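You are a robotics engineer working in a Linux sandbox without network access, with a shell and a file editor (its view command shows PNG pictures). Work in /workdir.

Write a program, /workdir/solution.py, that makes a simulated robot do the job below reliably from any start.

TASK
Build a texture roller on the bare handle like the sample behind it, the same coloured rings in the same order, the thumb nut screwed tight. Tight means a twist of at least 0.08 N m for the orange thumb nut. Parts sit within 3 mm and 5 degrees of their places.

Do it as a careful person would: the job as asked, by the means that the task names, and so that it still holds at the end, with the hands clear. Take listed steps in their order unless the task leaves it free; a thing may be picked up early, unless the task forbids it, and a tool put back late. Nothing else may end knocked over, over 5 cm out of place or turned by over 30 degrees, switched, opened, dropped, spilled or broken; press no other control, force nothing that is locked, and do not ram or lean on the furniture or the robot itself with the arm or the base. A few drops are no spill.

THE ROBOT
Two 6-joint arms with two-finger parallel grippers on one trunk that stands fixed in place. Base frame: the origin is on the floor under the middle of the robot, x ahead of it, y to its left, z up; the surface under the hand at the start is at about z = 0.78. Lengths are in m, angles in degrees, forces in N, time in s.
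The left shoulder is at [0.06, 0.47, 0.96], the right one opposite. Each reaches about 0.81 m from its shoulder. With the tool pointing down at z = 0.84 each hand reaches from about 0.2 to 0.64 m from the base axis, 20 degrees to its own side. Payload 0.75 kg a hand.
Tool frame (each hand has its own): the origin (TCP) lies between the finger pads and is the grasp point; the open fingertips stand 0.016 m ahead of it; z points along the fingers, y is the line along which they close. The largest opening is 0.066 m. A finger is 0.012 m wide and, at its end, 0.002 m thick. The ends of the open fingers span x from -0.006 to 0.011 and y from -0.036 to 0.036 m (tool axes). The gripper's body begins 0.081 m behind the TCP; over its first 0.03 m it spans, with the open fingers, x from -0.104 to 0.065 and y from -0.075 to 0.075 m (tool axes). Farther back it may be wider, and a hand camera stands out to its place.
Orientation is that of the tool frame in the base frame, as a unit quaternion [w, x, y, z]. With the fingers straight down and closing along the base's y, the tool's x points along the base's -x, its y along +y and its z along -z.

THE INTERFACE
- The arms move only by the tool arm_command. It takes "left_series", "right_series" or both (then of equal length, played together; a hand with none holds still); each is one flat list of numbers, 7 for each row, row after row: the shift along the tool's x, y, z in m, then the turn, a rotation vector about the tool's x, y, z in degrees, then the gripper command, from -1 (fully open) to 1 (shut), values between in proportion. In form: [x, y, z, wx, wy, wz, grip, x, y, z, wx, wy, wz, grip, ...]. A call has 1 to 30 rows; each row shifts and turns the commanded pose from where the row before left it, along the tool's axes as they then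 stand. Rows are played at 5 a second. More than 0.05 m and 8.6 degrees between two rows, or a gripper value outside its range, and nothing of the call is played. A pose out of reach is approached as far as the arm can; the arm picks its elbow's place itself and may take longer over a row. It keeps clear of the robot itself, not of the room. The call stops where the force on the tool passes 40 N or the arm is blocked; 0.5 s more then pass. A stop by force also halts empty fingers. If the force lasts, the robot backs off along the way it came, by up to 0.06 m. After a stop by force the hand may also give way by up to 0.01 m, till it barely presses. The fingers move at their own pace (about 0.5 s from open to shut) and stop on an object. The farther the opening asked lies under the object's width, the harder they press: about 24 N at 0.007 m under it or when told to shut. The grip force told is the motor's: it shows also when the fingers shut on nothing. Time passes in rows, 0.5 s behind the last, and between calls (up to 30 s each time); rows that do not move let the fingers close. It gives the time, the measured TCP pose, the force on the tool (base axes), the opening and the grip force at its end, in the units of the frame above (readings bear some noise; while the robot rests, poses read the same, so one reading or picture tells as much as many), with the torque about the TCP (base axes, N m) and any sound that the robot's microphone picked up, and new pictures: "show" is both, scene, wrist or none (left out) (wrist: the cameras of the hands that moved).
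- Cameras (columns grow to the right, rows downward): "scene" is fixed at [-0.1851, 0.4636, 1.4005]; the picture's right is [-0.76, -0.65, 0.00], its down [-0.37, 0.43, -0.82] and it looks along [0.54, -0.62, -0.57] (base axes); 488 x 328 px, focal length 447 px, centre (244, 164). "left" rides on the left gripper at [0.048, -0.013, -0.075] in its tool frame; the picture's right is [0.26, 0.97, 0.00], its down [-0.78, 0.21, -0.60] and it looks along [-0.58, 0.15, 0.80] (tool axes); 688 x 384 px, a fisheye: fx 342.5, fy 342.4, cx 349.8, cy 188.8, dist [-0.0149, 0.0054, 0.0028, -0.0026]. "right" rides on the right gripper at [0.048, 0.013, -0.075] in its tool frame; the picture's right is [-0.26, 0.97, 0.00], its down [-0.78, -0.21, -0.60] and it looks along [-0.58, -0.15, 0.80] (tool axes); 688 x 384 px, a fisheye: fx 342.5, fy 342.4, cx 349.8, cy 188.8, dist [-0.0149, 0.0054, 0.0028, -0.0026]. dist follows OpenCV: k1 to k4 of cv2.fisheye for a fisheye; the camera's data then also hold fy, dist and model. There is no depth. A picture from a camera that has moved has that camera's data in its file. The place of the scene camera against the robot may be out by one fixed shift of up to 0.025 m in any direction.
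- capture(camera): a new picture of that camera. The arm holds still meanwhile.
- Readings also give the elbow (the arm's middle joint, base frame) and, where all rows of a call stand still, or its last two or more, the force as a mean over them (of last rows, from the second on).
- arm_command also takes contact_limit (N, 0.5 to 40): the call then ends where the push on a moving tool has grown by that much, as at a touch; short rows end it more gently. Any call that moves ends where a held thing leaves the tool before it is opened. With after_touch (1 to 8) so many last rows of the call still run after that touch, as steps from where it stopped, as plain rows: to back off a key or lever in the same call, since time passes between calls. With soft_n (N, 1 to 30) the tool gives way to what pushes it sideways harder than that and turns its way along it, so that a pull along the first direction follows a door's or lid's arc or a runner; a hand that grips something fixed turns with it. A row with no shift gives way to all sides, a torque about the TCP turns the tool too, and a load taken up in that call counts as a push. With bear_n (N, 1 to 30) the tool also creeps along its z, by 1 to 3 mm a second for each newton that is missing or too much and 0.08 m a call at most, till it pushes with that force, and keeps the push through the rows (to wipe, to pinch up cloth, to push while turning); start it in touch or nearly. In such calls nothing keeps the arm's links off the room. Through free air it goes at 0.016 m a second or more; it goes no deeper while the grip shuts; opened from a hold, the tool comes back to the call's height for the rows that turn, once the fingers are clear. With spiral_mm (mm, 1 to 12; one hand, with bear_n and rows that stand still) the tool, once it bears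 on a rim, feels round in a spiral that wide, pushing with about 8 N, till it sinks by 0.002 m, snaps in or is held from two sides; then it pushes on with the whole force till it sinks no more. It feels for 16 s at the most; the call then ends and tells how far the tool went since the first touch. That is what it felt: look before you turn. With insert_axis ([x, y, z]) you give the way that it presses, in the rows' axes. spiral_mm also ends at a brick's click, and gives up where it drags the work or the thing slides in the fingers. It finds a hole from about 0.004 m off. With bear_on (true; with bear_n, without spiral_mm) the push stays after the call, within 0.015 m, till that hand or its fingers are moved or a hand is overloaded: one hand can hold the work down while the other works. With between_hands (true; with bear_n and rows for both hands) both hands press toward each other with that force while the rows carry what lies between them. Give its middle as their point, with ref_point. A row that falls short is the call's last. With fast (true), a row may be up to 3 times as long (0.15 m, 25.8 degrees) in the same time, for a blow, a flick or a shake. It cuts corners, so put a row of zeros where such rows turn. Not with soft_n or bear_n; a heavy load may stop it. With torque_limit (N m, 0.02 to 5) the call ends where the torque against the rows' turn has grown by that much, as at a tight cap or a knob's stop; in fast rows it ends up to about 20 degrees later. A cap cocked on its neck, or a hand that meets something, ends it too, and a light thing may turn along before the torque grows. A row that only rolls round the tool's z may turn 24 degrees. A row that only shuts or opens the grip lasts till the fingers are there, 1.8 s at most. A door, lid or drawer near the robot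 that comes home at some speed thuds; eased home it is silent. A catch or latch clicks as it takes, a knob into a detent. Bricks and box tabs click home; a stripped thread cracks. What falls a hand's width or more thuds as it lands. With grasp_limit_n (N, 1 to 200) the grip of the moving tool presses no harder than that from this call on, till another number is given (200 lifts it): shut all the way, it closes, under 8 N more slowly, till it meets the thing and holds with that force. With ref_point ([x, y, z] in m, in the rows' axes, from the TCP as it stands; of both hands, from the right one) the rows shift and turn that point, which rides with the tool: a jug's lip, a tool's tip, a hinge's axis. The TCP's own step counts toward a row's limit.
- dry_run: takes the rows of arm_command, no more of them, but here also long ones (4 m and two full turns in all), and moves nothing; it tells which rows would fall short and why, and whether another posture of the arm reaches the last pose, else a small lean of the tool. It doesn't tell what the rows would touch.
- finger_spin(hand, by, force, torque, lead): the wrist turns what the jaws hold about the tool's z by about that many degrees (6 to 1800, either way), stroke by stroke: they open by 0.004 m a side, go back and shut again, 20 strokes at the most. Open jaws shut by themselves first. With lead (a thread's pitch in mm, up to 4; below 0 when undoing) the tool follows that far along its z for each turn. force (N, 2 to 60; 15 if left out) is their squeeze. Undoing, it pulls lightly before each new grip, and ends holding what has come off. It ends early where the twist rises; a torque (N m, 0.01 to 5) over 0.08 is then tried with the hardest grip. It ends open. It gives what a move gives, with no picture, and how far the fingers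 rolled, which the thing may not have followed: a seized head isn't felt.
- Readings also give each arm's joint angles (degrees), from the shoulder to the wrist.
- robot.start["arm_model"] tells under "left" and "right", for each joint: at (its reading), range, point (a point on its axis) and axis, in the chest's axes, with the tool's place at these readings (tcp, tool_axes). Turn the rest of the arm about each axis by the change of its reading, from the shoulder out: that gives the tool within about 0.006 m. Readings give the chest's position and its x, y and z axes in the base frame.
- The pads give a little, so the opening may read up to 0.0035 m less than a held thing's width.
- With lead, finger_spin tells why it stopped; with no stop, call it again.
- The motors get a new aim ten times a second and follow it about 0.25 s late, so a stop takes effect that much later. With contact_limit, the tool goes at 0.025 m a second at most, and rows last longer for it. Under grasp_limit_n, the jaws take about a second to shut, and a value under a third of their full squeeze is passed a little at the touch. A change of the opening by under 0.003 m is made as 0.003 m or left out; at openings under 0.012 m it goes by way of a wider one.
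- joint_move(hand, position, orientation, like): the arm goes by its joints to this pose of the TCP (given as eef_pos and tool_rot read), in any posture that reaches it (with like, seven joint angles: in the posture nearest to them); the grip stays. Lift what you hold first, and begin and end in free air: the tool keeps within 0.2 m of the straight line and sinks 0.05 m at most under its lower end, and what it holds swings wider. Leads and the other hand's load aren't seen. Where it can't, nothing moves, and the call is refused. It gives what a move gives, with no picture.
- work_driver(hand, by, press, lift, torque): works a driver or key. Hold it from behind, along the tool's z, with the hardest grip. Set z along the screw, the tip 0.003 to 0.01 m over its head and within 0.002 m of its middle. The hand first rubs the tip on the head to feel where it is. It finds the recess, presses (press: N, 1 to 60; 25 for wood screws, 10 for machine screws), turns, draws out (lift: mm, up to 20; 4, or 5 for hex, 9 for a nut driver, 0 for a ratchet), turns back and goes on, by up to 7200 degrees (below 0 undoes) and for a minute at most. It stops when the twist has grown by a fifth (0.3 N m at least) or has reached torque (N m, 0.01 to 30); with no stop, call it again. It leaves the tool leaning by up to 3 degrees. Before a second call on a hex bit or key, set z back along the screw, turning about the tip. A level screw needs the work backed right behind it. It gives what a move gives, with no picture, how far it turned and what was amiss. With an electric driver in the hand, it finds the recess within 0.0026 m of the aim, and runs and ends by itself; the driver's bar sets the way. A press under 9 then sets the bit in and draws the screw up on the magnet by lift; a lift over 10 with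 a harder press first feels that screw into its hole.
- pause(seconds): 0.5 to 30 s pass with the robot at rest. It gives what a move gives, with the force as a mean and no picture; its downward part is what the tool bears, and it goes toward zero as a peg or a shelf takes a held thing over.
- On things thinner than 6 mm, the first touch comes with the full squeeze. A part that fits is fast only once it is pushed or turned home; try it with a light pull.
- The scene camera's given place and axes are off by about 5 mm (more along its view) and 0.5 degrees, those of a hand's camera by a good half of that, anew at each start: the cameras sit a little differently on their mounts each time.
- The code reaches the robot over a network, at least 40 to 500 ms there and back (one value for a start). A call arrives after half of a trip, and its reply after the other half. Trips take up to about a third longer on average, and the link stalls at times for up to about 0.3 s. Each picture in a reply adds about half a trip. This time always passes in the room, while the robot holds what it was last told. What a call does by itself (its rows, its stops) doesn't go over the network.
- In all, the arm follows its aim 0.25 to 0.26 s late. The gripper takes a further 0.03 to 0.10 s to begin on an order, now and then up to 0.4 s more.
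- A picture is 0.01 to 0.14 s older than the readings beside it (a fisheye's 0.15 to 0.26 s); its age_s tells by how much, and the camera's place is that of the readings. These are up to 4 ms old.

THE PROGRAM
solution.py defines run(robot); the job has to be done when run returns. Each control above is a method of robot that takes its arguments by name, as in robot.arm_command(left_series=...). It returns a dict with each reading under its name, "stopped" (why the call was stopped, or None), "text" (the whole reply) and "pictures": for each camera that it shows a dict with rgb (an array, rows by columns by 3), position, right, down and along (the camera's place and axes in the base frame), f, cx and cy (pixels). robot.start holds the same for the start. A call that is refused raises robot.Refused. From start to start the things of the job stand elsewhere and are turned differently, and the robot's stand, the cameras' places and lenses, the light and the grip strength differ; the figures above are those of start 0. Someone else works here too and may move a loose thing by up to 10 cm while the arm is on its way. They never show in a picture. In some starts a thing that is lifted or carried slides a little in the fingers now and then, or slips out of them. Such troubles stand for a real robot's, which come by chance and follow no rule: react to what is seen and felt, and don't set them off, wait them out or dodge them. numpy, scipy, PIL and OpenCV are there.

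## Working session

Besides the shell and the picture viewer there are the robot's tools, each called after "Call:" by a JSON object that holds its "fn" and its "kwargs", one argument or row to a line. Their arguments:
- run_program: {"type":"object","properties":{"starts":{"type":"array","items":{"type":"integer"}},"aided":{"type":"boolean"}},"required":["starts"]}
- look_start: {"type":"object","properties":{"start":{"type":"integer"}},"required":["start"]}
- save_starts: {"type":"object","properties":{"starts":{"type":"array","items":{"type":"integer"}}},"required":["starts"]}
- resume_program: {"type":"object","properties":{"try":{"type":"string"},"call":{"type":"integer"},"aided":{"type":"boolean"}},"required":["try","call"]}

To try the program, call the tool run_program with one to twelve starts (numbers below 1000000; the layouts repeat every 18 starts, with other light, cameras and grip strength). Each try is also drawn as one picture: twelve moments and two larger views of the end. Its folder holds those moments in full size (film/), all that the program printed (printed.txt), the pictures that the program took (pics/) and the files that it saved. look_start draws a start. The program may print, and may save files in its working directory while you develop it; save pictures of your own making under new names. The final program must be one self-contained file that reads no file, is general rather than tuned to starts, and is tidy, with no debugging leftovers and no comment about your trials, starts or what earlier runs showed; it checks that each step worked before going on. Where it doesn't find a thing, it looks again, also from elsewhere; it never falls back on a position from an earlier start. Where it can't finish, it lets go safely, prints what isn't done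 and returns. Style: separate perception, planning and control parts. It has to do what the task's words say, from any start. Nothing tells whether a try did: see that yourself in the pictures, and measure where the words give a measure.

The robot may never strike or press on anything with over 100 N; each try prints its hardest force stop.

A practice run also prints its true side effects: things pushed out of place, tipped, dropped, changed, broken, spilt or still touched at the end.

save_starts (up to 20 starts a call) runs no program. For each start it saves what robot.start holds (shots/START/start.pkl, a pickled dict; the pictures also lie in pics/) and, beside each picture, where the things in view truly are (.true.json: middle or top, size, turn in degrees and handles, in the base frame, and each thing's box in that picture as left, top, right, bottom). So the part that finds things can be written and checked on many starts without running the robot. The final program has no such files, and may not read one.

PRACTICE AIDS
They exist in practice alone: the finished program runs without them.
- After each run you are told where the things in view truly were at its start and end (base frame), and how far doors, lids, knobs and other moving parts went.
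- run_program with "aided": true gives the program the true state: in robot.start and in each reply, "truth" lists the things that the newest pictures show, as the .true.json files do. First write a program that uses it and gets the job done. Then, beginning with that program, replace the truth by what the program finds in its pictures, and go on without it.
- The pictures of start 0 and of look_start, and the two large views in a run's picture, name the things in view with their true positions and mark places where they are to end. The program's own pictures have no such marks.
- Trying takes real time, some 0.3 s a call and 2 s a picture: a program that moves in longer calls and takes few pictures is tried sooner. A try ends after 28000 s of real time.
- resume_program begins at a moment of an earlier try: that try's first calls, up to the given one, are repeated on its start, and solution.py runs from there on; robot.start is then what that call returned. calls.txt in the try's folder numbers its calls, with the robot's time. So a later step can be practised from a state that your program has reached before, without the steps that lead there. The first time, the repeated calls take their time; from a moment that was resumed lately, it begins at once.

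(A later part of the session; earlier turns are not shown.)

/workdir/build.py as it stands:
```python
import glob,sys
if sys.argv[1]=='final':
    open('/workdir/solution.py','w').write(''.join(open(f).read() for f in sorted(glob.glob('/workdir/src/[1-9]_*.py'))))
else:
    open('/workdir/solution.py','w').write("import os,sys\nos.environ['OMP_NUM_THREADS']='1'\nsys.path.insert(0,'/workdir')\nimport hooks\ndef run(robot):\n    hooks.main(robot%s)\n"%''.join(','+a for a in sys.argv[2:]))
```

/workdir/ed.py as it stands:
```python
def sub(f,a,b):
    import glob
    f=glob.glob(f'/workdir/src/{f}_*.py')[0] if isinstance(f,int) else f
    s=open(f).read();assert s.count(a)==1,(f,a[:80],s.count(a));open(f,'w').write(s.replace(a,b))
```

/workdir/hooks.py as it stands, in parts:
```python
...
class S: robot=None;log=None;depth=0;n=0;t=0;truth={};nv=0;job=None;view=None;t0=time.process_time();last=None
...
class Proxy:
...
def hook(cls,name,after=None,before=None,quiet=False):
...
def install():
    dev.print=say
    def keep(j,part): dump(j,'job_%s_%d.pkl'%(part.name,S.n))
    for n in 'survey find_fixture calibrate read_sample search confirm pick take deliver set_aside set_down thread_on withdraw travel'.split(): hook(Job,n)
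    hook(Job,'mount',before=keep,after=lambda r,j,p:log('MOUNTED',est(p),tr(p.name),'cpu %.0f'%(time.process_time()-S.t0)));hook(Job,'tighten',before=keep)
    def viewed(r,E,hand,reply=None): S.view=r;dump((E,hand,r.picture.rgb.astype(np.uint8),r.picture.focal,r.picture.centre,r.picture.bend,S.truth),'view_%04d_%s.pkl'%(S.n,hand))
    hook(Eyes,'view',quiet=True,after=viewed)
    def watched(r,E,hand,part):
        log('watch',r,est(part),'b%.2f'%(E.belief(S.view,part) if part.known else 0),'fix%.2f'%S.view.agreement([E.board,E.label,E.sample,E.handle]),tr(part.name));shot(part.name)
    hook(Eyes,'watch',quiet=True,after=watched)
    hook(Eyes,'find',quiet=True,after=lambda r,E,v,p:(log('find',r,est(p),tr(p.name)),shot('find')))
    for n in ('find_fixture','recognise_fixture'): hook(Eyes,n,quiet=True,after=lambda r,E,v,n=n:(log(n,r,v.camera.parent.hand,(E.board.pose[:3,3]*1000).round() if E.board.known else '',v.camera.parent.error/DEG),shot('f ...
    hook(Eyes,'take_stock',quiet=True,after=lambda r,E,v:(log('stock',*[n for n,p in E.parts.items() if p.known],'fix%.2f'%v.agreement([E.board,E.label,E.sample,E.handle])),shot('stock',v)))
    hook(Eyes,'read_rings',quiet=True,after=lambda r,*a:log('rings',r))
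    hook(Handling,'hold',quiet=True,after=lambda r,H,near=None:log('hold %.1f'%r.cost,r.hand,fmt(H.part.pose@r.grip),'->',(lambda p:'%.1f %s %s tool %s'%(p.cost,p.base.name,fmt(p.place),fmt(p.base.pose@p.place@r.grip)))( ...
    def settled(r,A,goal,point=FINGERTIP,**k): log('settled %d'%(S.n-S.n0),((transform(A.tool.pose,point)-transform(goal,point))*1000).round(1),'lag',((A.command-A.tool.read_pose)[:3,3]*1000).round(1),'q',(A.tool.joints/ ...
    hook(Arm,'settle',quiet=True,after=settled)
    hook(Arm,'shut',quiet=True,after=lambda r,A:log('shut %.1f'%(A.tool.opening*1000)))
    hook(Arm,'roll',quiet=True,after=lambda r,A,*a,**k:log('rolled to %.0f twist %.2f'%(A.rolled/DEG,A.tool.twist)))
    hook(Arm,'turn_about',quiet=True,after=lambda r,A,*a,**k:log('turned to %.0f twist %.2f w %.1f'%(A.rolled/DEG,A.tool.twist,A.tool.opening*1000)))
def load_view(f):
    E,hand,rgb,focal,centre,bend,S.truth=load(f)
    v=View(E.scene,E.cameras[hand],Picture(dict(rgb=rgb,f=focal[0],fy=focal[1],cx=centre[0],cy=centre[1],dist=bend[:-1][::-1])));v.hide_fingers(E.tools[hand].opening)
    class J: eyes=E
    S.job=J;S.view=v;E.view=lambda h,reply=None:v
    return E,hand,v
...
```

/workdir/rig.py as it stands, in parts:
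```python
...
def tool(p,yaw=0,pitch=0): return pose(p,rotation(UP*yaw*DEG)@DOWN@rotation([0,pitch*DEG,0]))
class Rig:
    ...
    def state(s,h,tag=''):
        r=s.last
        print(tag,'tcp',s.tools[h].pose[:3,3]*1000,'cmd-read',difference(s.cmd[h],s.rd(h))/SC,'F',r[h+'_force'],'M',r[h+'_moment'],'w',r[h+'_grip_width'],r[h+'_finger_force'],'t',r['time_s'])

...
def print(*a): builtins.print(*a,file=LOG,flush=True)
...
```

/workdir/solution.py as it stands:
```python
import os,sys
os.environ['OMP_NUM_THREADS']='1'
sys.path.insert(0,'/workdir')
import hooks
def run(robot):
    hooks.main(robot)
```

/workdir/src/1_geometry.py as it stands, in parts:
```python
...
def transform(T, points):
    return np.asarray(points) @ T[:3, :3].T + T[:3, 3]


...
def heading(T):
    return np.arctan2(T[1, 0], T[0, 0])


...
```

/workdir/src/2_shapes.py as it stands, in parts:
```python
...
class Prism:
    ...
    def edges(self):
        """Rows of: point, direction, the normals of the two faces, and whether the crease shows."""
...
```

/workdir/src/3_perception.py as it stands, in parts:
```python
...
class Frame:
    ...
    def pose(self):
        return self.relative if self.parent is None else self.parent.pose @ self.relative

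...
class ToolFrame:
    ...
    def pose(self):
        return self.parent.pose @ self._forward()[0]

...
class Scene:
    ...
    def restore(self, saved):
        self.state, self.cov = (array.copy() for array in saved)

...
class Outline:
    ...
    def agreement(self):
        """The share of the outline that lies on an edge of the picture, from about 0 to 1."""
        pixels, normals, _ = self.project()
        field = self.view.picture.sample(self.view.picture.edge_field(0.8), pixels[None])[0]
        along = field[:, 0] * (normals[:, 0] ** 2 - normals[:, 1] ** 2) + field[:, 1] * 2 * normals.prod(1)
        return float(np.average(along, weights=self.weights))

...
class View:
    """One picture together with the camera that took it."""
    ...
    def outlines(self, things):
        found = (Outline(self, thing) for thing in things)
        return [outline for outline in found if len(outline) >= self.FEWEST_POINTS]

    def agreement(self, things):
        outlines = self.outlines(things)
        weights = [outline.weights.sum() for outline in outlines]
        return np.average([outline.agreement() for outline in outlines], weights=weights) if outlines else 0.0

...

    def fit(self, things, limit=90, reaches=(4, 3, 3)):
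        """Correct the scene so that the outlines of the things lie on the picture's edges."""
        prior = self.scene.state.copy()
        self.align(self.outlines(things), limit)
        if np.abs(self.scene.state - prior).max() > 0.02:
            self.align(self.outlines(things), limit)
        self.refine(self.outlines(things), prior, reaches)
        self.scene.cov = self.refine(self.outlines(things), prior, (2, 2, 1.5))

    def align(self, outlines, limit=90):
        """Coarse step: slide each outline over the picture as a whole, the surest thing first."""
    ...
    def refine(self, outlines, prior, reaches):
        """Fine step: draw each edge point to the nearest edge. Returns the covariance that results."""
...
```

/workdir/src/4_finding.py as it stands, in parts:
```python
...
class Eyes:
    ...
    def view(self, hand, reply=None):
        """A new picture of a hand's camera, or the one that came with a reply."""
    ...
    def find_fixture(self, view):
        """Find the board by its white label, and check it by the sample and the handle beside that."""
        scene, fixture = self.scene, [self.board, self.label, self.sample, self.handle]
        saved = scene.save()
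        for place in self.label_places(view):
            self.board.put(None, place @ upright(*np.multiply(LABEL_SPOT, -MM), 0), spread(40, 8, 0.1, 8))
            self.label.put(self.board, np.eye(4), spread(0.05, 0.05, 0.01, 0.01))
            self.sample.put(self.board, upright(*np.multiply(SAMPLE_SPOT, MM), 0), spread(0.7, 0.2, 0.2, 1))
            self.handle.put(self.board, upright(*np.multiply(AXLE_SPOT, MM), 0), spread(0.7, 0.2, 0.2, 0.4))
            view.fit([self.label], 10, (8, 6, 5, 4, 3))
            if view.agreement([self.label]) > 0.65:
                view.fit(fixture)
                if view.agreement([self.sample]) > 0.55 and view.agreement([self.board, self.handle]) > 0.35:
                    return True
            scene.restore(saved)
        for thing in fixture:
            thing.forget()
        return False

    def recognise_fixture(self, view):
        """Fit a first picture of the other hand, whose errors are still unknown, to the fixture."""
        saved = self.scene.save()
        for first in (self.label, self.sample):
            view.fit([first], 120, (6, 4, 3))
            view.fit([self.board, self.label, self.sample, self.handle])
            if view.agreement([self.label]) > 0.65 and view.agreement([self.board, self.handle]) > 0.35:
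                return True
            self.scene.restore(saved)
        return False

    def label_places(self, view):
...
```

```bash
cd /workdir; for r in runs/017*; do echo $r; grep -E 'PRINT|STOP|TEXT|MOUNTED' $r/log.txt | sed -E 's/ +/ /g' | cut -c1-190; done
```

```text
runs/017_start11
 51 93 PRINT Trying again, as the left hand is held up.
 69 115 MOUNTED core[handle] [-49.9 40.3] z20.2 yaw-32 tilt0.2 axle[-0.1 0.3] TRUE [-50. 40.] z[18. 83.] yaw-121.0 tilt0 cpu 20
 111 168 MOUNTED blue[handle] [-49.5 40.3] z23.9 yaw-32 tilt0.9 axle[0.3 0.1] TRUE [-49. 40.] z[23. 35.] yaw-122.0 tilt0 cpu 29
 161 236 MOUNTED yellow[handle] [-49.2 40.4] z35.3 yaw-46 tilt0.1 axle[0.5 0. ] TRUE [-49. 40.] z[35. 47.] yaw-123.0 tilt0 cpu 37
 205 293 MOUNTED red[handle] [-50.3 40.2] z47.4 yaw-8 tilt0.1 axle[-0.5 -0. ] TRUE [-50. 40.] z[47. 59.] yaw-123.0 tilt0 cpu 44
 240 338 MOUNTED green[handle] [-49.7 40.3] z59.0 yaw-23 tilt0.2 axle[0.1 0.1] TRUE [-50. 40.] z[59. 71.] yaw-124.0 tilt0 cpu 50
 280 389 MOUNTED black[handle] [-50. 40.6] z71.8 yaw-32 tilt0.2 axle[-0.2 0.4] TRUE [-50. 40.] z[71. 83.] yaw-122.0 tilt0 cpu 56
 334 477 MOUNTED disc[handle] [-50.6 40. ] z83.8 yaw-0 tilt0.6 axle[-0.8 -0.1] TRUE [-50. 40.] z[83. 88.] yaw-121.0 tilt0 cpu 64
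 373 532 MOUNTED washer[handle] [-50. 39.8] z89.8 yaw0 tilt0.3 axle[-0.4 -0.1] TRUE [-50. 39.] z[88. 91.] yaw180.0 tilt0 cpu 70
 444 646 MOUNTED nut[handle] [-50.3 39.9] z98.5 yaw0 tilt0.5 axle[-0.7 0.3] TRUE [-50. 39.] z[ 98. 112.] yaw75.0 tilt0 cpu 79
 506 802 STOP stopped in row 6 (left hand): the torque grew by the amount asked; the commanded pose is now the measured one
 524 828 PRINT end cpu 85
runs/017_start12
 52 116 PRINT Trying again, as the right hand is held up.
 80 147 PRINT Trying again, as the right hand is held up.
 106 188 MOUNTED core[handle] [-50.2 40.5] z18.4 yaw-1 tilt0.1 axle[-0.5 0.3] TRUE [-50. 40.] z[18. 83.] yaw179.0 tilt0 cpu 38
 143 241 MOUNTED blue[handle] [-50.5 40.3] z23.4 yaw-1 tilt0.8 axle[-0.6 -0.1] TRUE [-51. 40.] z[23. 35.] yaw179.0 tilt0 cpu 45
 182 296 MOUNTED yellow[handle] [-50.2 40.1] z35.1 yaw-1 tilt0.2 axle[-0.1 -0.1] TRUE [-50. 40.] z[35. 47.] yaw-91.0 tilt0 cpu 53
 212 343 MOUNTED red[handle] [-50.1 40. ] z47.0 yaw-15 tilt0.2 axle[-0.1 -0.3] TRUE [-50. 40.] z[47. 59.] yaw178.0 tilt0 cpu 60
 243 389 MOUNTED green[handle] [-50. 40.3] z58.6 yaw8 tilt0.3 axle[-0.1 0. ] TRUE [-50. 40.] z[59. 71.] yaw-92.0 tilt0 cpu 67
 276 435 MOUNTED black[handle] [-50.3 40.2] z71.4 yaw-2 tilt0.4 axle[-0.5 -0. ] TRUE [-50. 40.] z[71. 83.] yaw-92.0 tilt0 cpu 73
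 301 482 MOUNTED disc[handle] [-49.8 40.7] z83.4 yaw1 tilt0.8 axle[0.2 0.5] TRUE [-50. 40.] z[83. 88.] yaw-164.0 tilt0 cpu 79
 352 568 MOUNTED washer[handle] [-50.2 40.3] z88.4 yaw0 tilt0.8 axle[-0.3 0.1] TRUE [-50. 40.] z[88. 91.] yaw-179.0 tilt0 cpu 89
 382 620 MOUNTED nut[handle] [-50.4 40.5] z97.7 yaw-0 tilt2.8 axle[0.1 0.7] TRUE [-51. 41.] z[ 98. 112.] yaw76.0 tilt0 cpu 95
 448 809 STOP stopped in row 7 (left hand): the torque grew by the amount asked; the commanded pose is now the measured one
 466 838 PRINT end cpu 102
runs/017_start3
 41 68 MOUNTED core[handle] [-50.4 40.3] z18.7 yaw-30 tilt0.1 axle[-0.4 -0.2] TRUE [-50. 40.] z[18. 83.] yaw60.0 tilt0 cpu 15
 81 126 MOUNTED blue[handle] [-50.5 40.6] z23.0 yaw-31 tilt0.8 axle[-0.3 0.2] TRUE [-51. 40.] z[23. 35.] yaw-31.0 tilt0 cpu 24
 119 178 MOUNTED yellow[handle] [-50.5 40.7] z35.0 yaw-31 tilt0.6 axle[-0.5 0.2] TRUE [-51. 40.] z[35. 47.] yaw-121.0 tilt0 cpu 32
 158 232 MOUNTED red[handle] [-50.3 40.1] z47.4 yaw-31 tilt0.4 axle[-0.3 -0. ] TRUE [-50. 40.] z[47. 59.] yaw59.0 tilt0 cpu 39
 192 282 MOUNTED green[handle] [-49.9 41. ] z58.6 yaw-30 tilt0.2 axle[-0.1 0.3] TRUE [-50. 41.] z[59. 71.] yaw-30.0 tilt0 cpu 46
 226 328 MOUNTED black[handle] [-50.2 41.3] z71.2 yaw-31 tilt0.3 axle[-0.4 0.7] TRUE [-50. 41.] z[71. 83.] yaw-121.0 tilt0 cpu 52
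 259 376 MOUNTED disc[handle] [-50.1 40.3] z83.3 yaw0 tilt0.1 axle[-0.1 -0. ] TRUE [-50. 40.] z[83. 88.] yaw-60.0 tilt0 cpu 55
 280 405 MOUNTED washer[handle] [-50.1 40.2] z88.2 yaw1 tilt0.4 axle[-0.2 -0.1] TRUE [-50. 40.] z[88. 91.] yaw-60.0 tilt0 cpu 59
 305 441 MOUNTED nut[handle] [-50.6 40.1] z98.7 yaw-0 tilt0.2 axle[-0.3 -0.6] TRUE [-50. 40.] z[ 98. 112.] yaw-150.0 tilt0 cpu 62
 354 537 PRINT Giving up, as the right hand is held up. Not done: tighten the nut.
 358 551 PRINT end cpu 65
runs/017_start5
 16 32 PRINT Giving up, as the left camera does not recognise the board. Not done: read the sample, put on the core, put on the rings, put on the disc, put on the washer, put on the nut, tig
 17 36 PRINT end cpu 3
```

```bash
cd /workdir && ./lg 017_start5; ./lg 017_start3 305 358; ls runs/017_start5
```

```text
0 survey
0 find_fixture
0 find_fixture False left [0 0 0 0 0 0]
0 find_fixture False right [0 0 0 0 0 0]
0 travel right [373 -56 1058] yaw-1 lean15
3 find_fixture True right [438 91 783] [7.24 2.06 -2.49 4.99 0.33 3.19]
3 calibrate left
3 travel left [407 88 996] yaw0 lean5
6 recognise_fixture False left [438 91 783] [0 0 0 0 0 0]
6 travel left [395 46 996] yaw0 lean5
8 recognise_fixture False left [438 91 783] [0 0 0 0 0 0]
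8 travel left [408 70 996] yaw50 lean10
10 recognise_fixture False left [438 91 783] [0 0 0 0 0 0]
10 travel left [397 29 996] yaw50 lean10
12 recognise_fixture False left [438 91 783] [0 0 0 0 0 0]
12 travel left [421 119 996] yaw-50 lean5
14 recognise_fixture False left [438 91 783] [0 0 0 0 0 0]
14 travel left [409 77 996] yaw-50 lean5
16 recognise_fixture False left [438 91 783] [0 0 0 0 0 0]
16 PRINT Giving up, as the left camera does not recognise the board Not done: read the sample, put on the core, put on the rings, put on the disc, put on the washer, put on the nut, tighten the nut.
16 withdraw
17 PRINT end cpu 3
305 watch True nut[handle] [-50.6 40.1] z98.7 yaw-0 tilt0.2 axle[-0.3 -0.6] b0.82 fix0.76 TRUE [-50 40] z[98 112] yaw-150.0 tilt0
305 MOUNTED nut[handle] [-50.6 40.1] z98.7 yaw-0 tilt0.2 axle[-0.3 -0.6] TRUE [-50 40] z[98 112] yaw-150.0 tilt0 cpu 62
305 tighten nut
305 travel right [316 -32 936] yaw-150 lean0
307 watch True nut[handle] [-49.5 41 ] z99.0 yaw-1 tilt0.7 axle[0.9 0.1] b0.87 fix0.64 TRUE [-50 40] z[98 112] yaw-150.0 tilt0
309 watch True nut[handle] [-49.6 40.9] z98.9 yaw-1 tilt1.1 axle[0.9 0.2] b0.95 fix0.69 TRUE [-50 40] z[98 112] yaw-150.0 tilt0
314 settled 5 [0.4 0.1 1.4] q[59 33 71 0 75 -149]
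315 shut 24.8
316 rolled to 150 twist 0.02
318 rolled to -149 twist -0.06
319 watch True nut[handle] [-49.7 41.2] z97.9 yaw-1 tilt1.0 axle[0.9 0.4] b0.95 fix0.67 TRUE [-50 40] z[97 111] yaw-89.0 tilt0
324 settled 5 [-0.2 -0.4 1.5] q[59 33 71 0 76 -149]
325 shut 24.8
326 rolled to 151 twist 0.07
328 rolled to -150 twist -0.01
329 watch True nut[handle] [-49.9 40.5] z97.2 yaw-1 tilt1.0 axle[0.8 0.6] b0.95 fix0.70 TRUE [-50 40] z[97 111] yaw-29.0 tilt0
340 settled 11 [-0.2 0.6 -1 ] q[59 33 72 0 75 -149]
341 shut 24.8
342 rolled to 150 twist 0.04
344 rolled to -149 twist 0.03
345 watch True nut[handle] [-50 40.2] z95.7 yaw0 tilt0.7 axle[0.7 0.5] b0.93 fix0.71 TRUE [-50 40] z[96 110] yaw32.0 tilt0
354 PRINT Giving up, as the right hand is held up Not done: tighten the nut.
354 withdraw
358 PRINT end cpu 65
calls.txt
film
film.png
log.txt
o0000_fixleft.jpg
o0000_fixright.jpg
o0003_fixright.jpg
o0006_fixleft.jpg
o0008_fixleft.jpg
o0010_fixleft.jpg
o0012_fixleft.jpg
o0014_fixleft.jpg
o0016_fixleft.jpg
pics
printed.txt
solution.py
view_0000_left.pkl
view_0000_right.pkl
view_0003_right.pkl
view_0006_left.pkl
view_0008_left.pkl
view_0010_left.pkl
view_0012_left.pkl
view_0014_left.pkl
view_0016_left.pkl
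```

```bash
cd /workdir && ./lg 017_start12 16 106; ./lg 017_start11 16 69
```

```text
17 find False core unknown TRUE [-76 -334] z[-19 27] yaw-88.0 tilt100
17 travel left [385 32 974] yaw0 lean10
19 find False core unknown TRUE [-76 -334] z[-19 27] yaw-88.0 tilt100
19 travel right [418 -264 974] yaw0 lean0
22 find True core[board] [-76 -334.7] z10.2 yaw81 tilt99.5 TRUE [-76 -334] z[-19 27] yaw-88.0 tilt100
22 confirm core
22 travel right [367 -298 984] yaw35 lean0
24 watch True core[board] [-76.3 -335.4] z10.4 yaw91 tilt98.3 b1.09 fix0.64 TRUE [-76 -334] z[-19 27] yaw-88.0 tilt100
24 pick core
24 hold 16.7 right [397 -337 801] yaw-89 lean38 -> 11.1 handle [0 0 95] yaw0 lean0 tool [413 65 941] yaw0 lean60
25 travel right [397 -337 846] yaw-89 lean38
27 watch True core[board] [-77 -335.1] z10.7 yaw110 tilt99.0 b1.07 fix0.84 TRUE [-76 -334] z[-19 27] yaw-88.0 tilt100
27 hold 17.1 right [400 -336 801] yaw-90 lean39 -> 11.1 handle [0 0 95] yaw0 lean0 tool [414 66 943] yaw1 lean60
29 watch True core[board] [-77.3 -335.1] z10.9 yaw104 tilt99.4 b1.07 fix0.00 TRUE [-76 -334] z[-19 27] yaw-88.0 tilt100
30 settled 1 [-1.5 0.3 3.2] q[1 19 121 50 56 57]
37 settled 6 [0.3 -0.1 -0.2] q[1 25 121 54 53 51]
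38 shut 15.1
38 travel right [415 66 970] yaw-1 lean60
41 watch True core[right] [-49.8 40.9] z124.9 yaw-8 tilt4.4 axle[2.5 0.7] inhand[45 0.1 38 ] b0.72 fix0.43 TRUE [-47 39] z[123 190] yaw179.0 tilt3
43 settled 1 [-0 -0.5 -1.1] q[71 51 46 -56 72 87]
44 watch True core[right] [-50.8 39.6] z107.6 yaw-6 tilt0.4 axle[-0.8 -0.6] inhand[44.7 0.3 38.3] b0.80 fix0.55 TRUE [-48 39] z[106 172] yaw179.0 tilt1
52 PRINT Trying again, as the right hand is held up.
64 settled 12 [-0 0.1 -0.5] q[70 51 46 -55 72 86]
65 watch True core[right] [-50.1 39.9] z108.3 yaw-5 tilt0.4 axle[-0.1 -0.4] inhand[44.8 0.4 38.3] b0.79 fix0.53 TRUE [-47 39] z[106 173] yaw179.0 tilt1
80 PRINT Trying again, as the right hand is held up.
87 settled 7 [0.1 -0.3 -3.4] q[70 51 45 -55 72 86]
88 watch True core[right] [-49.8 39.8] z105.3 yaw-5 tilt0.5 axle[0.2 -0.7] inhand[44.7 0.4 38.4] b0.84 fix0.58 TRUE [-46 39] z[103 170] yaw179.0 tilt2
97 settled 9 [0.4 -0.3 0.4] q[70 51 47 -55 71 87]
98 watch True core[right] [-50 39.8] z94.6 yaw-4 tilt2.0 axle[0.9 -0.6] inhand[44.8 0.4 39.4] b0.81 fix0.62 TRUE [-46 39] z[93 160] yaw179.0 tilt2
101 watch False core unknown b0.00 fix0.58 TRUE [-50 40] z[18 83] yaw179.0 tilt0
101 search core
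101 travel left [386 66 975] yaw0 lean0
104 find True core[handle] [-50.5 40.4] z19.9 yaw-1 tilt0.1 axle[-0.7 0.2] TRUE [-50 40] z[18 83] yaw179.0 tilt0
104 confirm core
104 travel left [382 58 995] yaw35 lean5
106 watch True core[handle] [-50.2 40.5] z18.4 yaw-1 tilt0.1 axle[-0.5 0.3] b0.93 fix0.59 TRUE [-50 40] z[18 83] yaw179.0 tilt0
106 MOUNTED core[handle] [-50.2 40.5] z18.4 yaw-1 tilt0.1 axle[-0.5 0.3] TRUE [-50 40] z[18 83] yaw179.0 tilt0 cpu 38
106 pick blue
106 hold 0.2 left [476 254 809] yaw-0 lean0 -> 0.1 handle [0 0 75] yaw-91 lean0 tool [422 62 884] yaw-91 lean0
17 watch True core[board] [-102.1 -220.3] z0.4 yaw-7 tilt0.1 b0.61 fix0.56 TRUE [-102 -220] z[0 65] yaw-98.0 tilt0
17 hold 8.2 right [420 -84 853] yaw83 lean20 -> 7.0 board [-96 -60 0] yaw-30 lean0 tool [425 76 852] yaw60 lean20
19 watch True core[board] [-102.1 -220.4] z0.2 yaw-7 tilt0.0 b0.94 fix0.55 TRUE [-102 -220] z[0 65] yaw-98.0 tilt0
19 settled 0 [-0.5 0.1 7.2] q[42 27 89 15 49 -48]
23 settled 3 [0.3 -0.1 -0.9] q[42 30 91 17 44 -51]
24 shut 14.8
24 set_down core [-96 -60 0] yaw-30 lean0
24 travel right [425 76 876] yaw60 lean20
26 watch True core[right] [-94.1 -58.4] z29.9 yaw-30 tilt0.2 inhand[19.2 -0.1 57.1] b0.96 fix0.70 TRUE [-94 -59] z[29 95] yaw-121.0 tilt0
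29 settled 2 [0.1 -0.2 0.7] q[56 54 45 0 59 -3]
30 pick core
30 hold 0.1 left [428 74 853] yaw-30 lean0 -> 0.0 handle [0 0 95] yaw-30 lean0 tool [474 175 948] yaw-30 lean0
31 travel left [428 74 898] yaw-30 lean0
34 watch True core[board] [-95.7 -60.6] z0.2 yaw-32 tilt0.3 b1.04 fix0.66 TRUE [-96 -61] z[0 65] yaw-121.0 tilt0
34 hold 0.1 left [429 72 851] yaw-31 lean0 -> 0.0 handle [0 0 95] yaw-30 lean0 tool [475 173 945] yaw-30 lean0
36 watch True core[board] [-95.7 -60.5] z0.2 yaw-31 tilt0.2 b0.98 fix0.64 TRUE [-96 -61] z[0 65] yaw-121.0 tilt0
37 settled 1 [-0.2 -0.5 3.4] q[46 44 56 4 81 12]
39 settled 1 [0.7 0.1 -0.7] q[46 47 57 4 78 12]
40 shut 14.8
40 travel left [475 173 973] yaw-30 lean0
42 watch True core[left] [-50.6 41.3] z113.4 yaw-29 tilt0.5 axle[-0.8 1.5] inhand[3.5 0.6 59.5] b0.93 fix0.52 TRUE [-50 41] z[112 179] yaw-120.0 tilt1
51 PRINT Trying again, as the left hand is held up.
54 settled 3 [0.3 0.7 1.2] q[34 35 57 5 91 2]
55 watch True core[left] [-49.3 41.1] z110.2 yaw-28 tilt0.0 axle[0.4 0.9] inhand[3.6 0.4 59.3] b0.93 fix0.53 TRUE [-49 40] z[109 175] yaw-120.0 tilt1
63 settled 8 [-0.2 -0.2 0.4] q[34 36 59 5 88 2]
64 watch True core[left] [-49.8 40 ] z95.3 yaw-29 tilt0.3 axle[-0.3 -0.2] inhand[3.5 0.4 59.4] b0.93 fix0.55 TRUE [-50 39] z[94 161] yaw-120.0 tilt1
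67 watch True core[handle] [-50.3 40.2] z22.4 yaw-32 tilt0.2 axle[-0.3 0.2] b0.94 fix0.58 TRUE [-50 40] z[18 83] yaw-121.0 tilt0
67 pick core
67 hold 0.1 left [475 173 873] yaw-31 lean0 -> 0.0 handle [0 0 95] yaw-30 lean0 tool [476 173 946] yaw-30 lean0
67 travel left [475 173 918] yaw-31 lean0
69 watch True core[handle] [-49.9 40.3] z20.2 yaw-32 tilt0.2 axle[-0.1 0.3] b0.99 fix0.58 TRUE [-50 40] z[18 83] yaw-121.0 tilt0
69 hold 0.1 left [475 173 871] yaw-32 lean0 -> 0.0 handle [0 0 95] yaw-30 lean0 tool [476 173 946] yaw-30 lean0
69 MOUNTED core[handle] [-49.9 40.3] z20.2 yaw-32 tilt0.2 axle[-0.1 0.3] TRUE [-50 40] z[18 83] yaw-121.0 tilt0 cpu 20
69 pick blue
69 hold 0.1 left [525 364 809] yaw0 lean0 -> 0.1 handle [0 0 75] yaw-32 lean0 tool [475 173 884] yaw-32 lean0
```

```bash
cd /workdir && python - <<'E'
import cv2,numpy as np
ims=[cv2.imread('runs/017_start5/'+f) for f in ('o0000_fixleft.jpg','o0000_fixright.jpg','o0003_fixright.jpg','o0006_fixleft.jpg')]
cv2.imwrite('v/m.jpg',np.vstack([np.hstack(ims[:2]),np.hstack(ims[2:])]))
E
```

```text
(no output)
```

View /workdir/v/m.jpg

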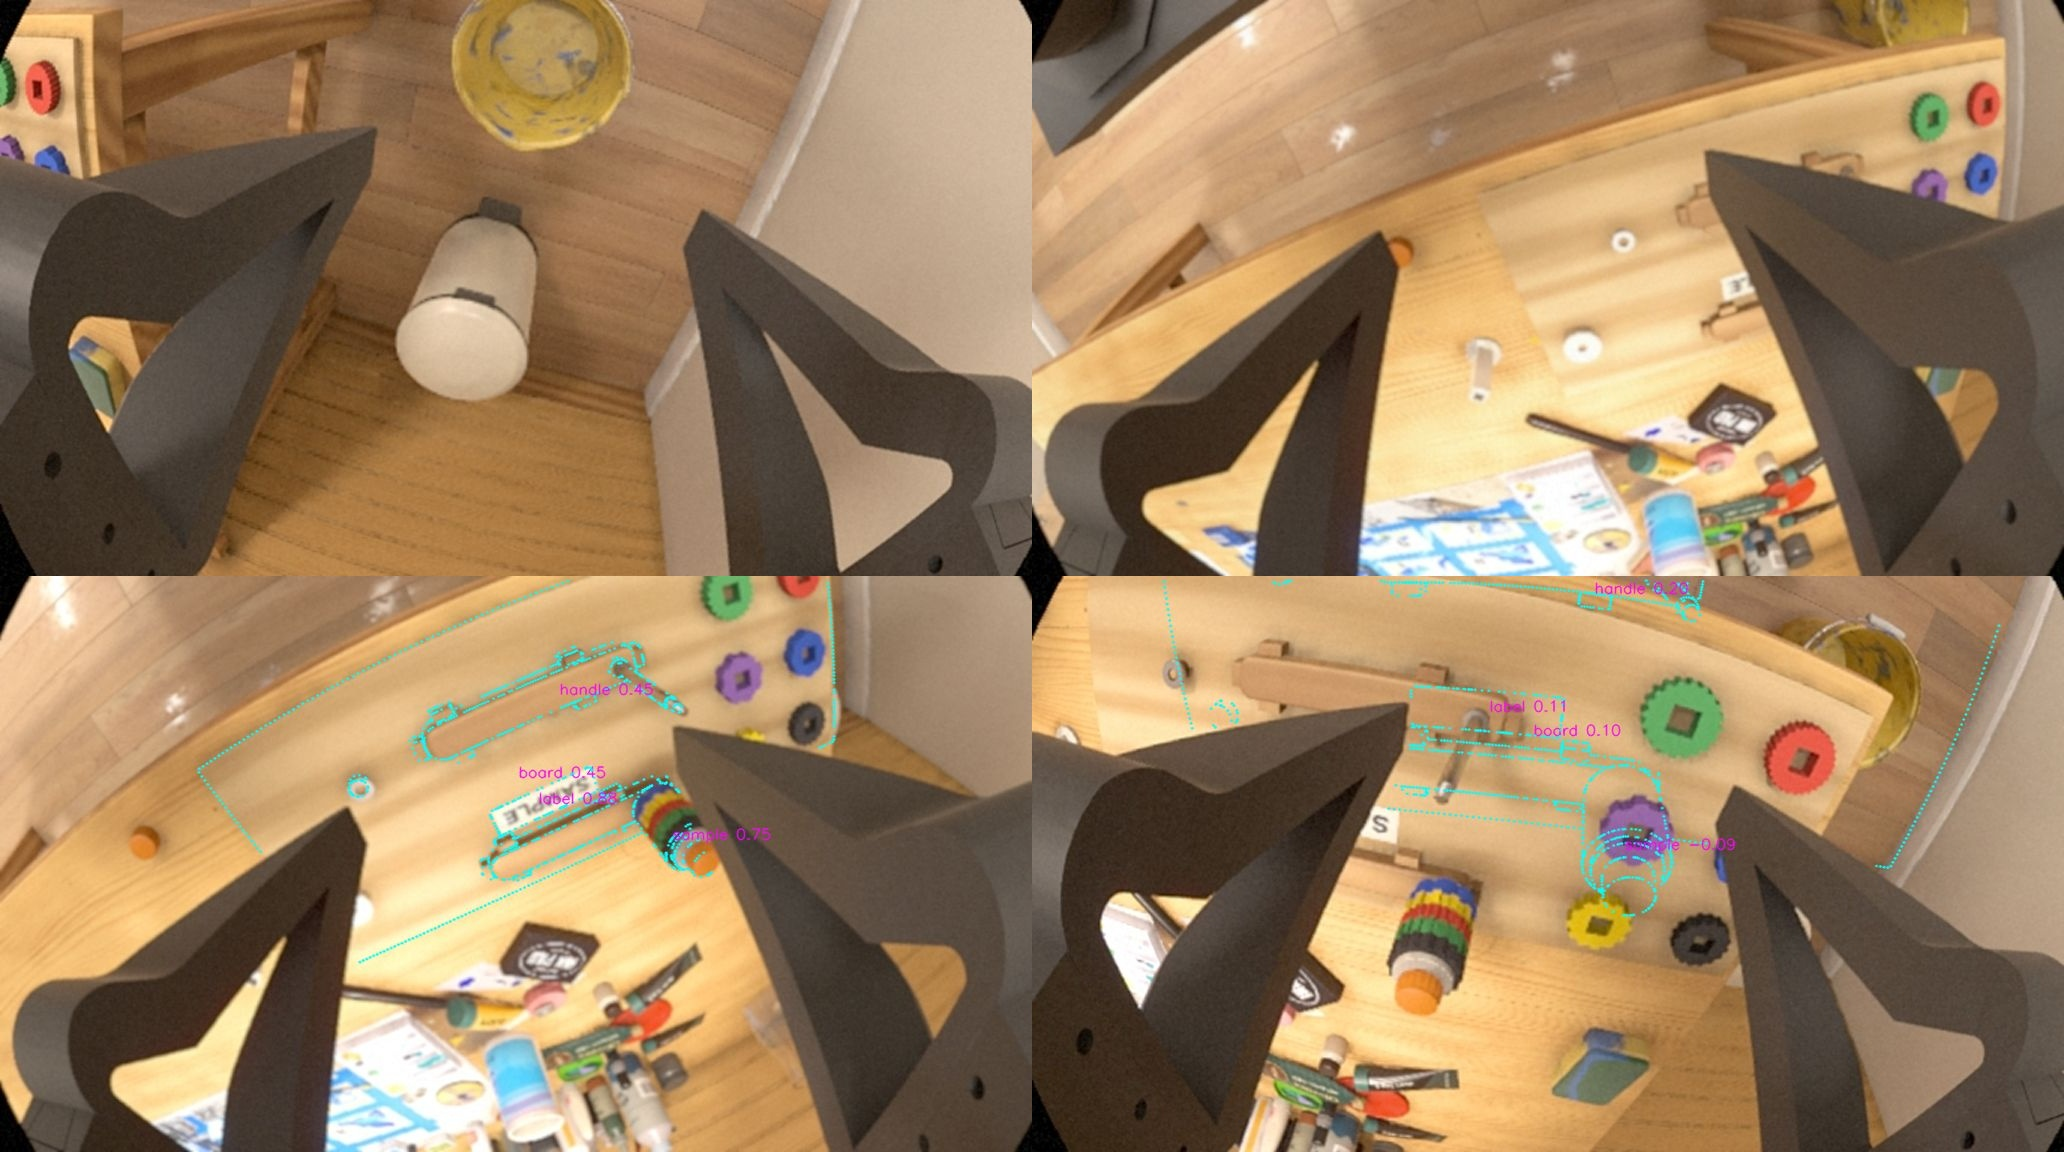

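```bash
cd /workdir && export OMP_NUM_THREADS=1 && python - <<'E'
from hooks import *
E,h,v=load_view('runs/017_start5/view_0003_right.pkl')
print([((p[:3,3]*1000).round(),round(heading(p)/DEG)) for p in E.label_places(v)])
f=View.fit
def fit(s,things,*a):
    f(s,things,*a);print([t.name for t in things],(E.board.pose[:3,3]*1000).round(),heading(E.board.pose)/DEG,E.tools[h].error/DEG,[round(s.agreement([t]),2) for t in (E.label,E.sample,E.board,E.handle)])
View.fit=fit
print(E.find_fixture(v))
E
```

```text
[(array([582., -26., 789.]), 10), (array([582., -26., 789.]), -170), (array([786., -68., 789.]), 0), (array([786., -68., 789.]), 180), (array([ 783., -167.,  789.]), 0), (array([ 783., -167.,  789.]), 180), (array([579.,   4., 789.]), 5), (array([579.,   4., 789.]), -175)]
['label'] [511.  24. 788.] 4.954054481179845 [-0.64 -0.24 -0.09  3.69  0.51  0.55] [np.float64(0.89), np.float64(0.75), np.float64(0.36), np.float64(0.47)]
['board', 'label', 'sample', 'handle'] [438.  91. 783.] 9.311781078141953 [ 7.24  2.06 -2.49  4.99  0.33  3.19] [np.float64(0.88), np.float64(0.75), np.float64(0.45), np.float64(0.45)]
True
```

```bash
cd /workdir && for r in runs/012* runs/017_start{3,11,12}; do echo $r; grep -o 'lag \[.*\] q' $r/log.txt | sed -E 's/lag \[ *//; s/\] q//' | awk '{printf "%d ",$3} END {print ""}'; done; grep -E 'settled' runs/017_start3/log.txt | tail -4
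```

```text
runs/012_start0
-1 -1 13 10 -6 -5 10 -5 -10 -8 -2 -6 -5 -5 -4 -5 -8 -5 -4 -6 -3 -5 -4 -3 -4 -3 3 1 -5 -2 0 6 -3 -1 15 -2 
runs/012_start1
-4 -1 -3 -2 -5 7 -5 -3 -2 -4 -5 -4 -3 -3 -2 -5 -4 -6 -6 -5 -5 -1 -5 -5 -3 -6 -4 -5 -6 -1 -6 -6 0 -4 -6 4 -5 -3 -2 -6 -3 -5 8 -2 -1 -7 -2 0 0 0 0 1 0 1 2 
runs/017_start3
-3 -3 -1 0 -7 -6 -1 -5 -2 -6 -5 -7 -4 -5 3 -3 -8 -5 -4 -4 -7 -6 -3 -3 -3 -4 4 -1 -5 -2 0 11 -4 -3 4 2 7 0 11 
runs/017_start11
-8 -5 -4 -5 -1 -3 -3 -2 -3 9 -2 -2 -1 -4 -4 -1 0 5 -2 -4 -4 -1 -3 3 0 -1 -3 -3 -1 -3 -5 -9 -1 -4 3 -1 9 -2 -5 -4 0 -1 10 -9 -1 0 0 1 1 1 5 2 2 
runs/017_start12
-1 -2 1 17 10 -2 -4 -2 -2 -5 -4 -4 10 -6 -6 -5 -1 -1 -5 -4 -2 -1 -4 -2 -4 -2 -4 -3 -5 -1 -4 7 -5 -6 -5 9 0 -3 -3 1 4 -1 0 1 2 10 -1 0 1 9 
 301   436          settled 5 [-0.5 -0.5  0.5] lag [-2.9 -0.2  2.5] q [59. 33. 71.  1. 76. -1.]
 314   455      settled 5 [0.4 0.1 1.4] lag [-2.5 -0.1  7. ] q [  59.   33.   71.    0.   75. -149.]
 324   480      settled 5 [-0.2 -0.4  1.5] lag [-1.8 -0.  -0.6] q [  59.   33.   71.    0.   76. -149.]
 340   509      settled 11 [-0.2  0.6 -1. ] lag [-1.2 -1.9 11.3] q [  59.   33.   72.    0.   75. -149.]
```

```bash
cd /workdir && export OMP_NUM_THREADS=1 && python - <<'E'
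from ed import sub
sub(3,'''    def fit(self, things, limit=90, reaches=(4, 3, 3)):
        """Correct the scene so that the outlines of the things lie on the picture's edges."""
        prior = self.scene.state.copy()
        self.align(self.outlines(things), limit)
        if np.abs(self.scene.state - prior).max() > 0.02:
            self.align(self.outlines(things), limit)
        self.refine(self.outlines(things), prior, reaches)
        self.scene.cov = self.refine(self.outlines(things), prior, (2, 2, 1.5))
''','''    def fit(self, things, limit=90, anchor=None):
        """Correct the scene so that the outlines of the things lie on the picture's edges.

        With an anchor, that thing is brought into place first and the others follow it.
        """
        prior = self.scene.state.copy()
        first = [anchor] if anchor else things
        self.align(self.outlines(first), limit)
        if np.abs(self.scene.state - prior).max() > 0.02:
            self.align(self.outlines(first), limit)
        if anchor:
            self.refine(self.outlines(first), prior, (8, 6, 5, 4))
            self.refine(self.outlines(things), prior, (8, 6, 5))
        self.refine(self.outlines(things), prior, (4, 3, 3))
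        self.scene.cov = self.refine(self.outlines(things), prior, (2, 2, 1.5))
''')
sub(4,'''            view.fit([self.label], 10, (8, 6, 5, 4, 3))
            if view.agreement([self.label]) > 0.65:
                view.fit(fixture)
                if view.agreement([self.sample]) > 0.55 and view.agreement([self.board, self.handle]) > 0.35:
                    return True
''','''            view.fit(fixture, 10, self.label)
            if self.shows_fixture(view) and view.agreement([self.sample]) > 0.55:
                return True
''')
sub(4,'''            view.fit([first], 120, (6, 4, 3))
            view.fit([self.board, self.label, self.sample, self.handle])
            if view.agreement([self.label]) > 0.65 and view.agreement([self.board, self.handle]) > 0.35:
                return True
            self.scene.restore(saved)
        return False
''','''            view.fit([self.board, self.label, self.sample, self.handle], 120, first)
            if self.shows_fixture(view):
                return True
            self.scene.restore(saved)
        return False

    def shows_fixture(self, view):
        return view.agreement([self.label]) > 0.65 and view.agreement([self.board, self.handle]) > 0.35
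''')
sub('hooks.py',"    hook(Arm,'settle',quiet=True,after=settled)\n","""    def pre(A,goal,point=FINGERTIP,**k): S.goal=goal,point;S.trace=[]
    hook(Arm,'settle',quiet=True,after=lambda *a,**k:(settled(*a,**k),setattr(S,'goal',None)),before=pre)
    def played(r,A,*a):
        if S.goal:
            goal,point=S.goal;builtins.print(S.n,A.hand,((transform(A.tool.pose,point)-transform(goal,point))*1000).round(1),'lag',((A.command-A.tool.read_pose)[:3,3]*1000).round(1),'F',S.last[A.hand+'_force'],file=S.steps,flush=True)
    S.goal=None;S.steps=open('steps.txt','w');hook(Arm,'play',quiet=True,after=played)
""")
E
cat > t17.py <<'E'
from hooks import *
import sys
for f in sorted(glob.glob('runs/01[27]_*/view_000[0-6]_*.pkl')+glob.glob('runs/01[27]_*/view_001[0-6]_right.pkl')):
    E,h,v=load_view(f);t=time.time();b=S.truth.get('roller board',{}).get('centre')
    if not E.board.known: r=E.find_fixture(v);k='find'
    elif np.abs(E.tools[h].error).max()<1e-4 or E.scene.cov[E.tools[h].offset,E.tools[h].offset][4,4]>(3*DEG)**2: r=E.recognise_fixture(v);k='recog'
    else: continue
    print(f[5:],k,r,(E.board.pose[:3,3]*1000).round() if r else '',b,E.tools[h].error/DEG,['%.2f'%v.agreement([t]) for t in (E.label,E.sample,E.board,E.handle)] if r else '','%.1f'%(time.time()-t))
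E
python t17.py; python build.py dev "state='/workdir/runs/017_start3/job_nut_305.pkl'"
```

```text
012_start0/view_0000_left.pkl find True [364. -29. 789.] [0.368, -0.025, 0.79] [ 1.25  0.48  0.26 -5.89 -0.06  0.22] ['0.92', '0.79', '0.45', '0.54'] 0.4
012_start0/view_0000_right.pkl find False  [0.368, -0.025, 0.79] [0. 0. 0. 0. 0. 0.]  0.9
012_start0/view_0012_right.pkl recog True [384. -14. 790.] [0.368, -0.025, 0.79] [-0.3   0.94 -1.52 -3.1  -0.08 -2.48] ['0.94', '0.52', '0.44', '0.00'] 0.2
012_start1/view_0000_left.pkl find False  [0.418, 0.075, 0.79] [0. 0. 0. 0. 0. 0.]  0.8
012_start1/view_0000_right.pkl find False  [0.418, 0.075, 0.79] [0. 0. 0. 0. 0. 0.]  0.8
012_start1/view_0003_left.pkl find True [417.  71. 790.] [0.418, 0.075, 0.79] [-0.17  0.05 -0.04  0.22 -0.88  0.72] ['0.90', '0.80', '0.54', '0.39'] 0.3
012_start1/view_0014_right.pkl recog True [434.  86. 792.] [0.418, 0.075, 0.79] [-1.84  0.96 -1.95  2.71  1.27 -3.63] ['0.93', '0.56', '0.58', '0.72'] 0.2
017_start11/view_0000_left.pkl find True [523. 125. 790.] [0.518, 0.125, 0.79] [ 0.61 -0.23  0.02 -3.83 -1.37  0.7 ] ['0.93', '0.78', '0.57', '0.68'] 0.4
017_start11/view_0000_right.pkl find False  [0.518, 0.125, 0.79] [0. 0. 0. 0. 0. 0.]  0.8
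017_start11/view_0012_right.pkl recog False  [0.518, 0.125, 0.79] [0. 0. 0. 0. 0. 0.]  0.3
017_start12/view_0000_left.pkl find True [472.  26. 790.] [0.468, 0.025, 0.79] [ 0.26 -0.07 -0.06 -1.03 -1.03  0.27] ['0.92', '0.79', '0.59', '0.70'] 0.3
017_start12/view_0000_right.pkl find False  [0.468, 0.025, 0.79] [0. 0. 0. 0. 0. 0.]  0.8
017_start12/view_0012_right.pkl recog True [470.  25. 790.] [0.468, 0.025, 0.79] [ 0.45  0.1  -0.36 -0.73 -0.31 -0.83] ['0.92', '0.55', '0.58', '0.57'] 0.2
017_start3/view_0000_left.pkl find True [360. -81. 789.] [0.368, -0.075, 0.79] [-0.13  0.22  0.22  0.51  0.85 -0.02] ['0.94', '0.79', '0.58', '0.00'] 0.3
017_start3/view_0000_right.pkl find True [368. -76. 789.] [0.368, -0.075, 0.79] [ 0.13 -0.01 -0.02 -0.65  0.14 -0.02] ['0.94', '0.79', '0.63', '0.00'] 0.3
017_start3/view_0012_right.pkl recog True [362. -76. 788.] [0.368, -0.075, 0.79] [ 0.75  0.19  0.16 -0.94  0.39  0.85] ['0.94', '0.62', '0.58', '0.60'] 0.2
017_start5/view_0000_left.pkl find False  [0.518, 0.025, 0.79] [0. 0. 0. 0. 0. 0.]  0.2
017_start5/view_0000_right.pkl find False  [0.518, 0.025, 0.79] [0. 0. 0. 0. 0. 0.]  0.7
017_start5/view_0003_right.pkl find True [513.  35. 789.] [0.518, 0.025, 0.79] [-0.72 -0.38 -0.18  4.64 -0.29  0.67] ['0.90', '0.79', '0.52', '0.63'] 0.3
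017_start5/view_0006_left.pkl recog False  [0.518, 0.025, 0.79] [0. 0. 0. 0. 0. 0.]  0.2
```

Call:
{"fn": "resume_program", "kwargs": {
  "try": "017_start3",
  "call": 305,
  "aided": true
}}

```text
start 3: the program ran to its end; ended at 651 s after 101 calls; force stops 0; side effects: none; picture: runs/018_start3/film.png
truly, at the start (base frame, m): square core middle [0.26, -0.03, 0.822], turned 41.0 degrees; blue texture ring middle [0.368, 0.153, 0.795], turned -90.0 degrees; yellow texture ring middle [0.446, 0.073, 0.795], turned -90.0 degrees; red texture ring middle [0.29, 0.153, 0.795], turned -90.0 degrees; green texture ring middle [0.29, 0.073, 0.795], turned -90.0 degrees; black texture ring middle [0.446, 0.153, 0.795], turned -90.0 degrees; white end disc middle [0.418, -0.307, 0.799], turned -90.0 degrees; steel washer middle [0.323, -0.243, 0.798], turned -90.0 degrees; orange thumb nut middle [0.387, -0.379, 0.787], turned 165.0 degrees; sample roller middle [0.446, -0.099, 0.842], turned -90.0 degrees; purple texture ring middle [0.368, 0.073, 0.795], turned -90.0 degrees; roller board middle [0.368, -0.075, 0.79], turned -90.0 degrees; bare roller handle middle [0.318, -0.103, 0.84], turned -90.0 degrees; black marker middle [0.553, -0.348, 0.788], turned -137.0 degrees; sponge middle [0.64, 0.135, 0.796]; black ink pad lid middle [0.593, -0.174, 0.794], turned -138.0 degrees
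truly, at the end (base frame, m): square core middle [0.317, -0.035, 0.84], turned 59.0 degrees; blue texture ring middle [0.317, -0.035, 0.818], turned -31.0 degrees; yellow texture ring middle [0.317, -0.035, 0.83], turned -121.0 degrees; red texture ring middle [0.317, -0.035, 0.842], turned 59.0 degrees; green texture ring middle [0.317, -0.035, 0.854], turned -31.0 degrees; black texture ring middle [0.317, -0.035, 0.866], turned -121.0 degrees; white end disc middle [0.318, -0.035, 0.875], turned -61.0 degrees; steel washer middle [0.318, -0.035, 0.879], turned -61.0 degrees; orange thumb nut middle [0.317, -0.035, 0.888], turned -150.0 degrees; black marker middle [0.553, -0.348, 0.788], turned -137.0 degrees; bare roller handle middle [0.317, -0.103, 0.84], turned -90.0 degrees; purple texture ring middle [0.368, 0.073, 0.795], turned -90.0 degrees; roller board middle [0.367, -0.075, 0.79], turned -90.0 degrees; ochre paint tube cap middle [0.613, -0.29, 0.799], turned 118.0 degrees; sample roller middle [0.445, -0.099, 0.842], turned -90.0 degrees; white paper scrap middle [0.604, -0.246, 0.78], its own corners [[0.57, -0.241, 0.78], [0.578, -0.306, 0.78], [0.633, -0.23, 0.78], [0.633, -0.203, 0.78]], 100% lying open
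406 end cpu 6
```

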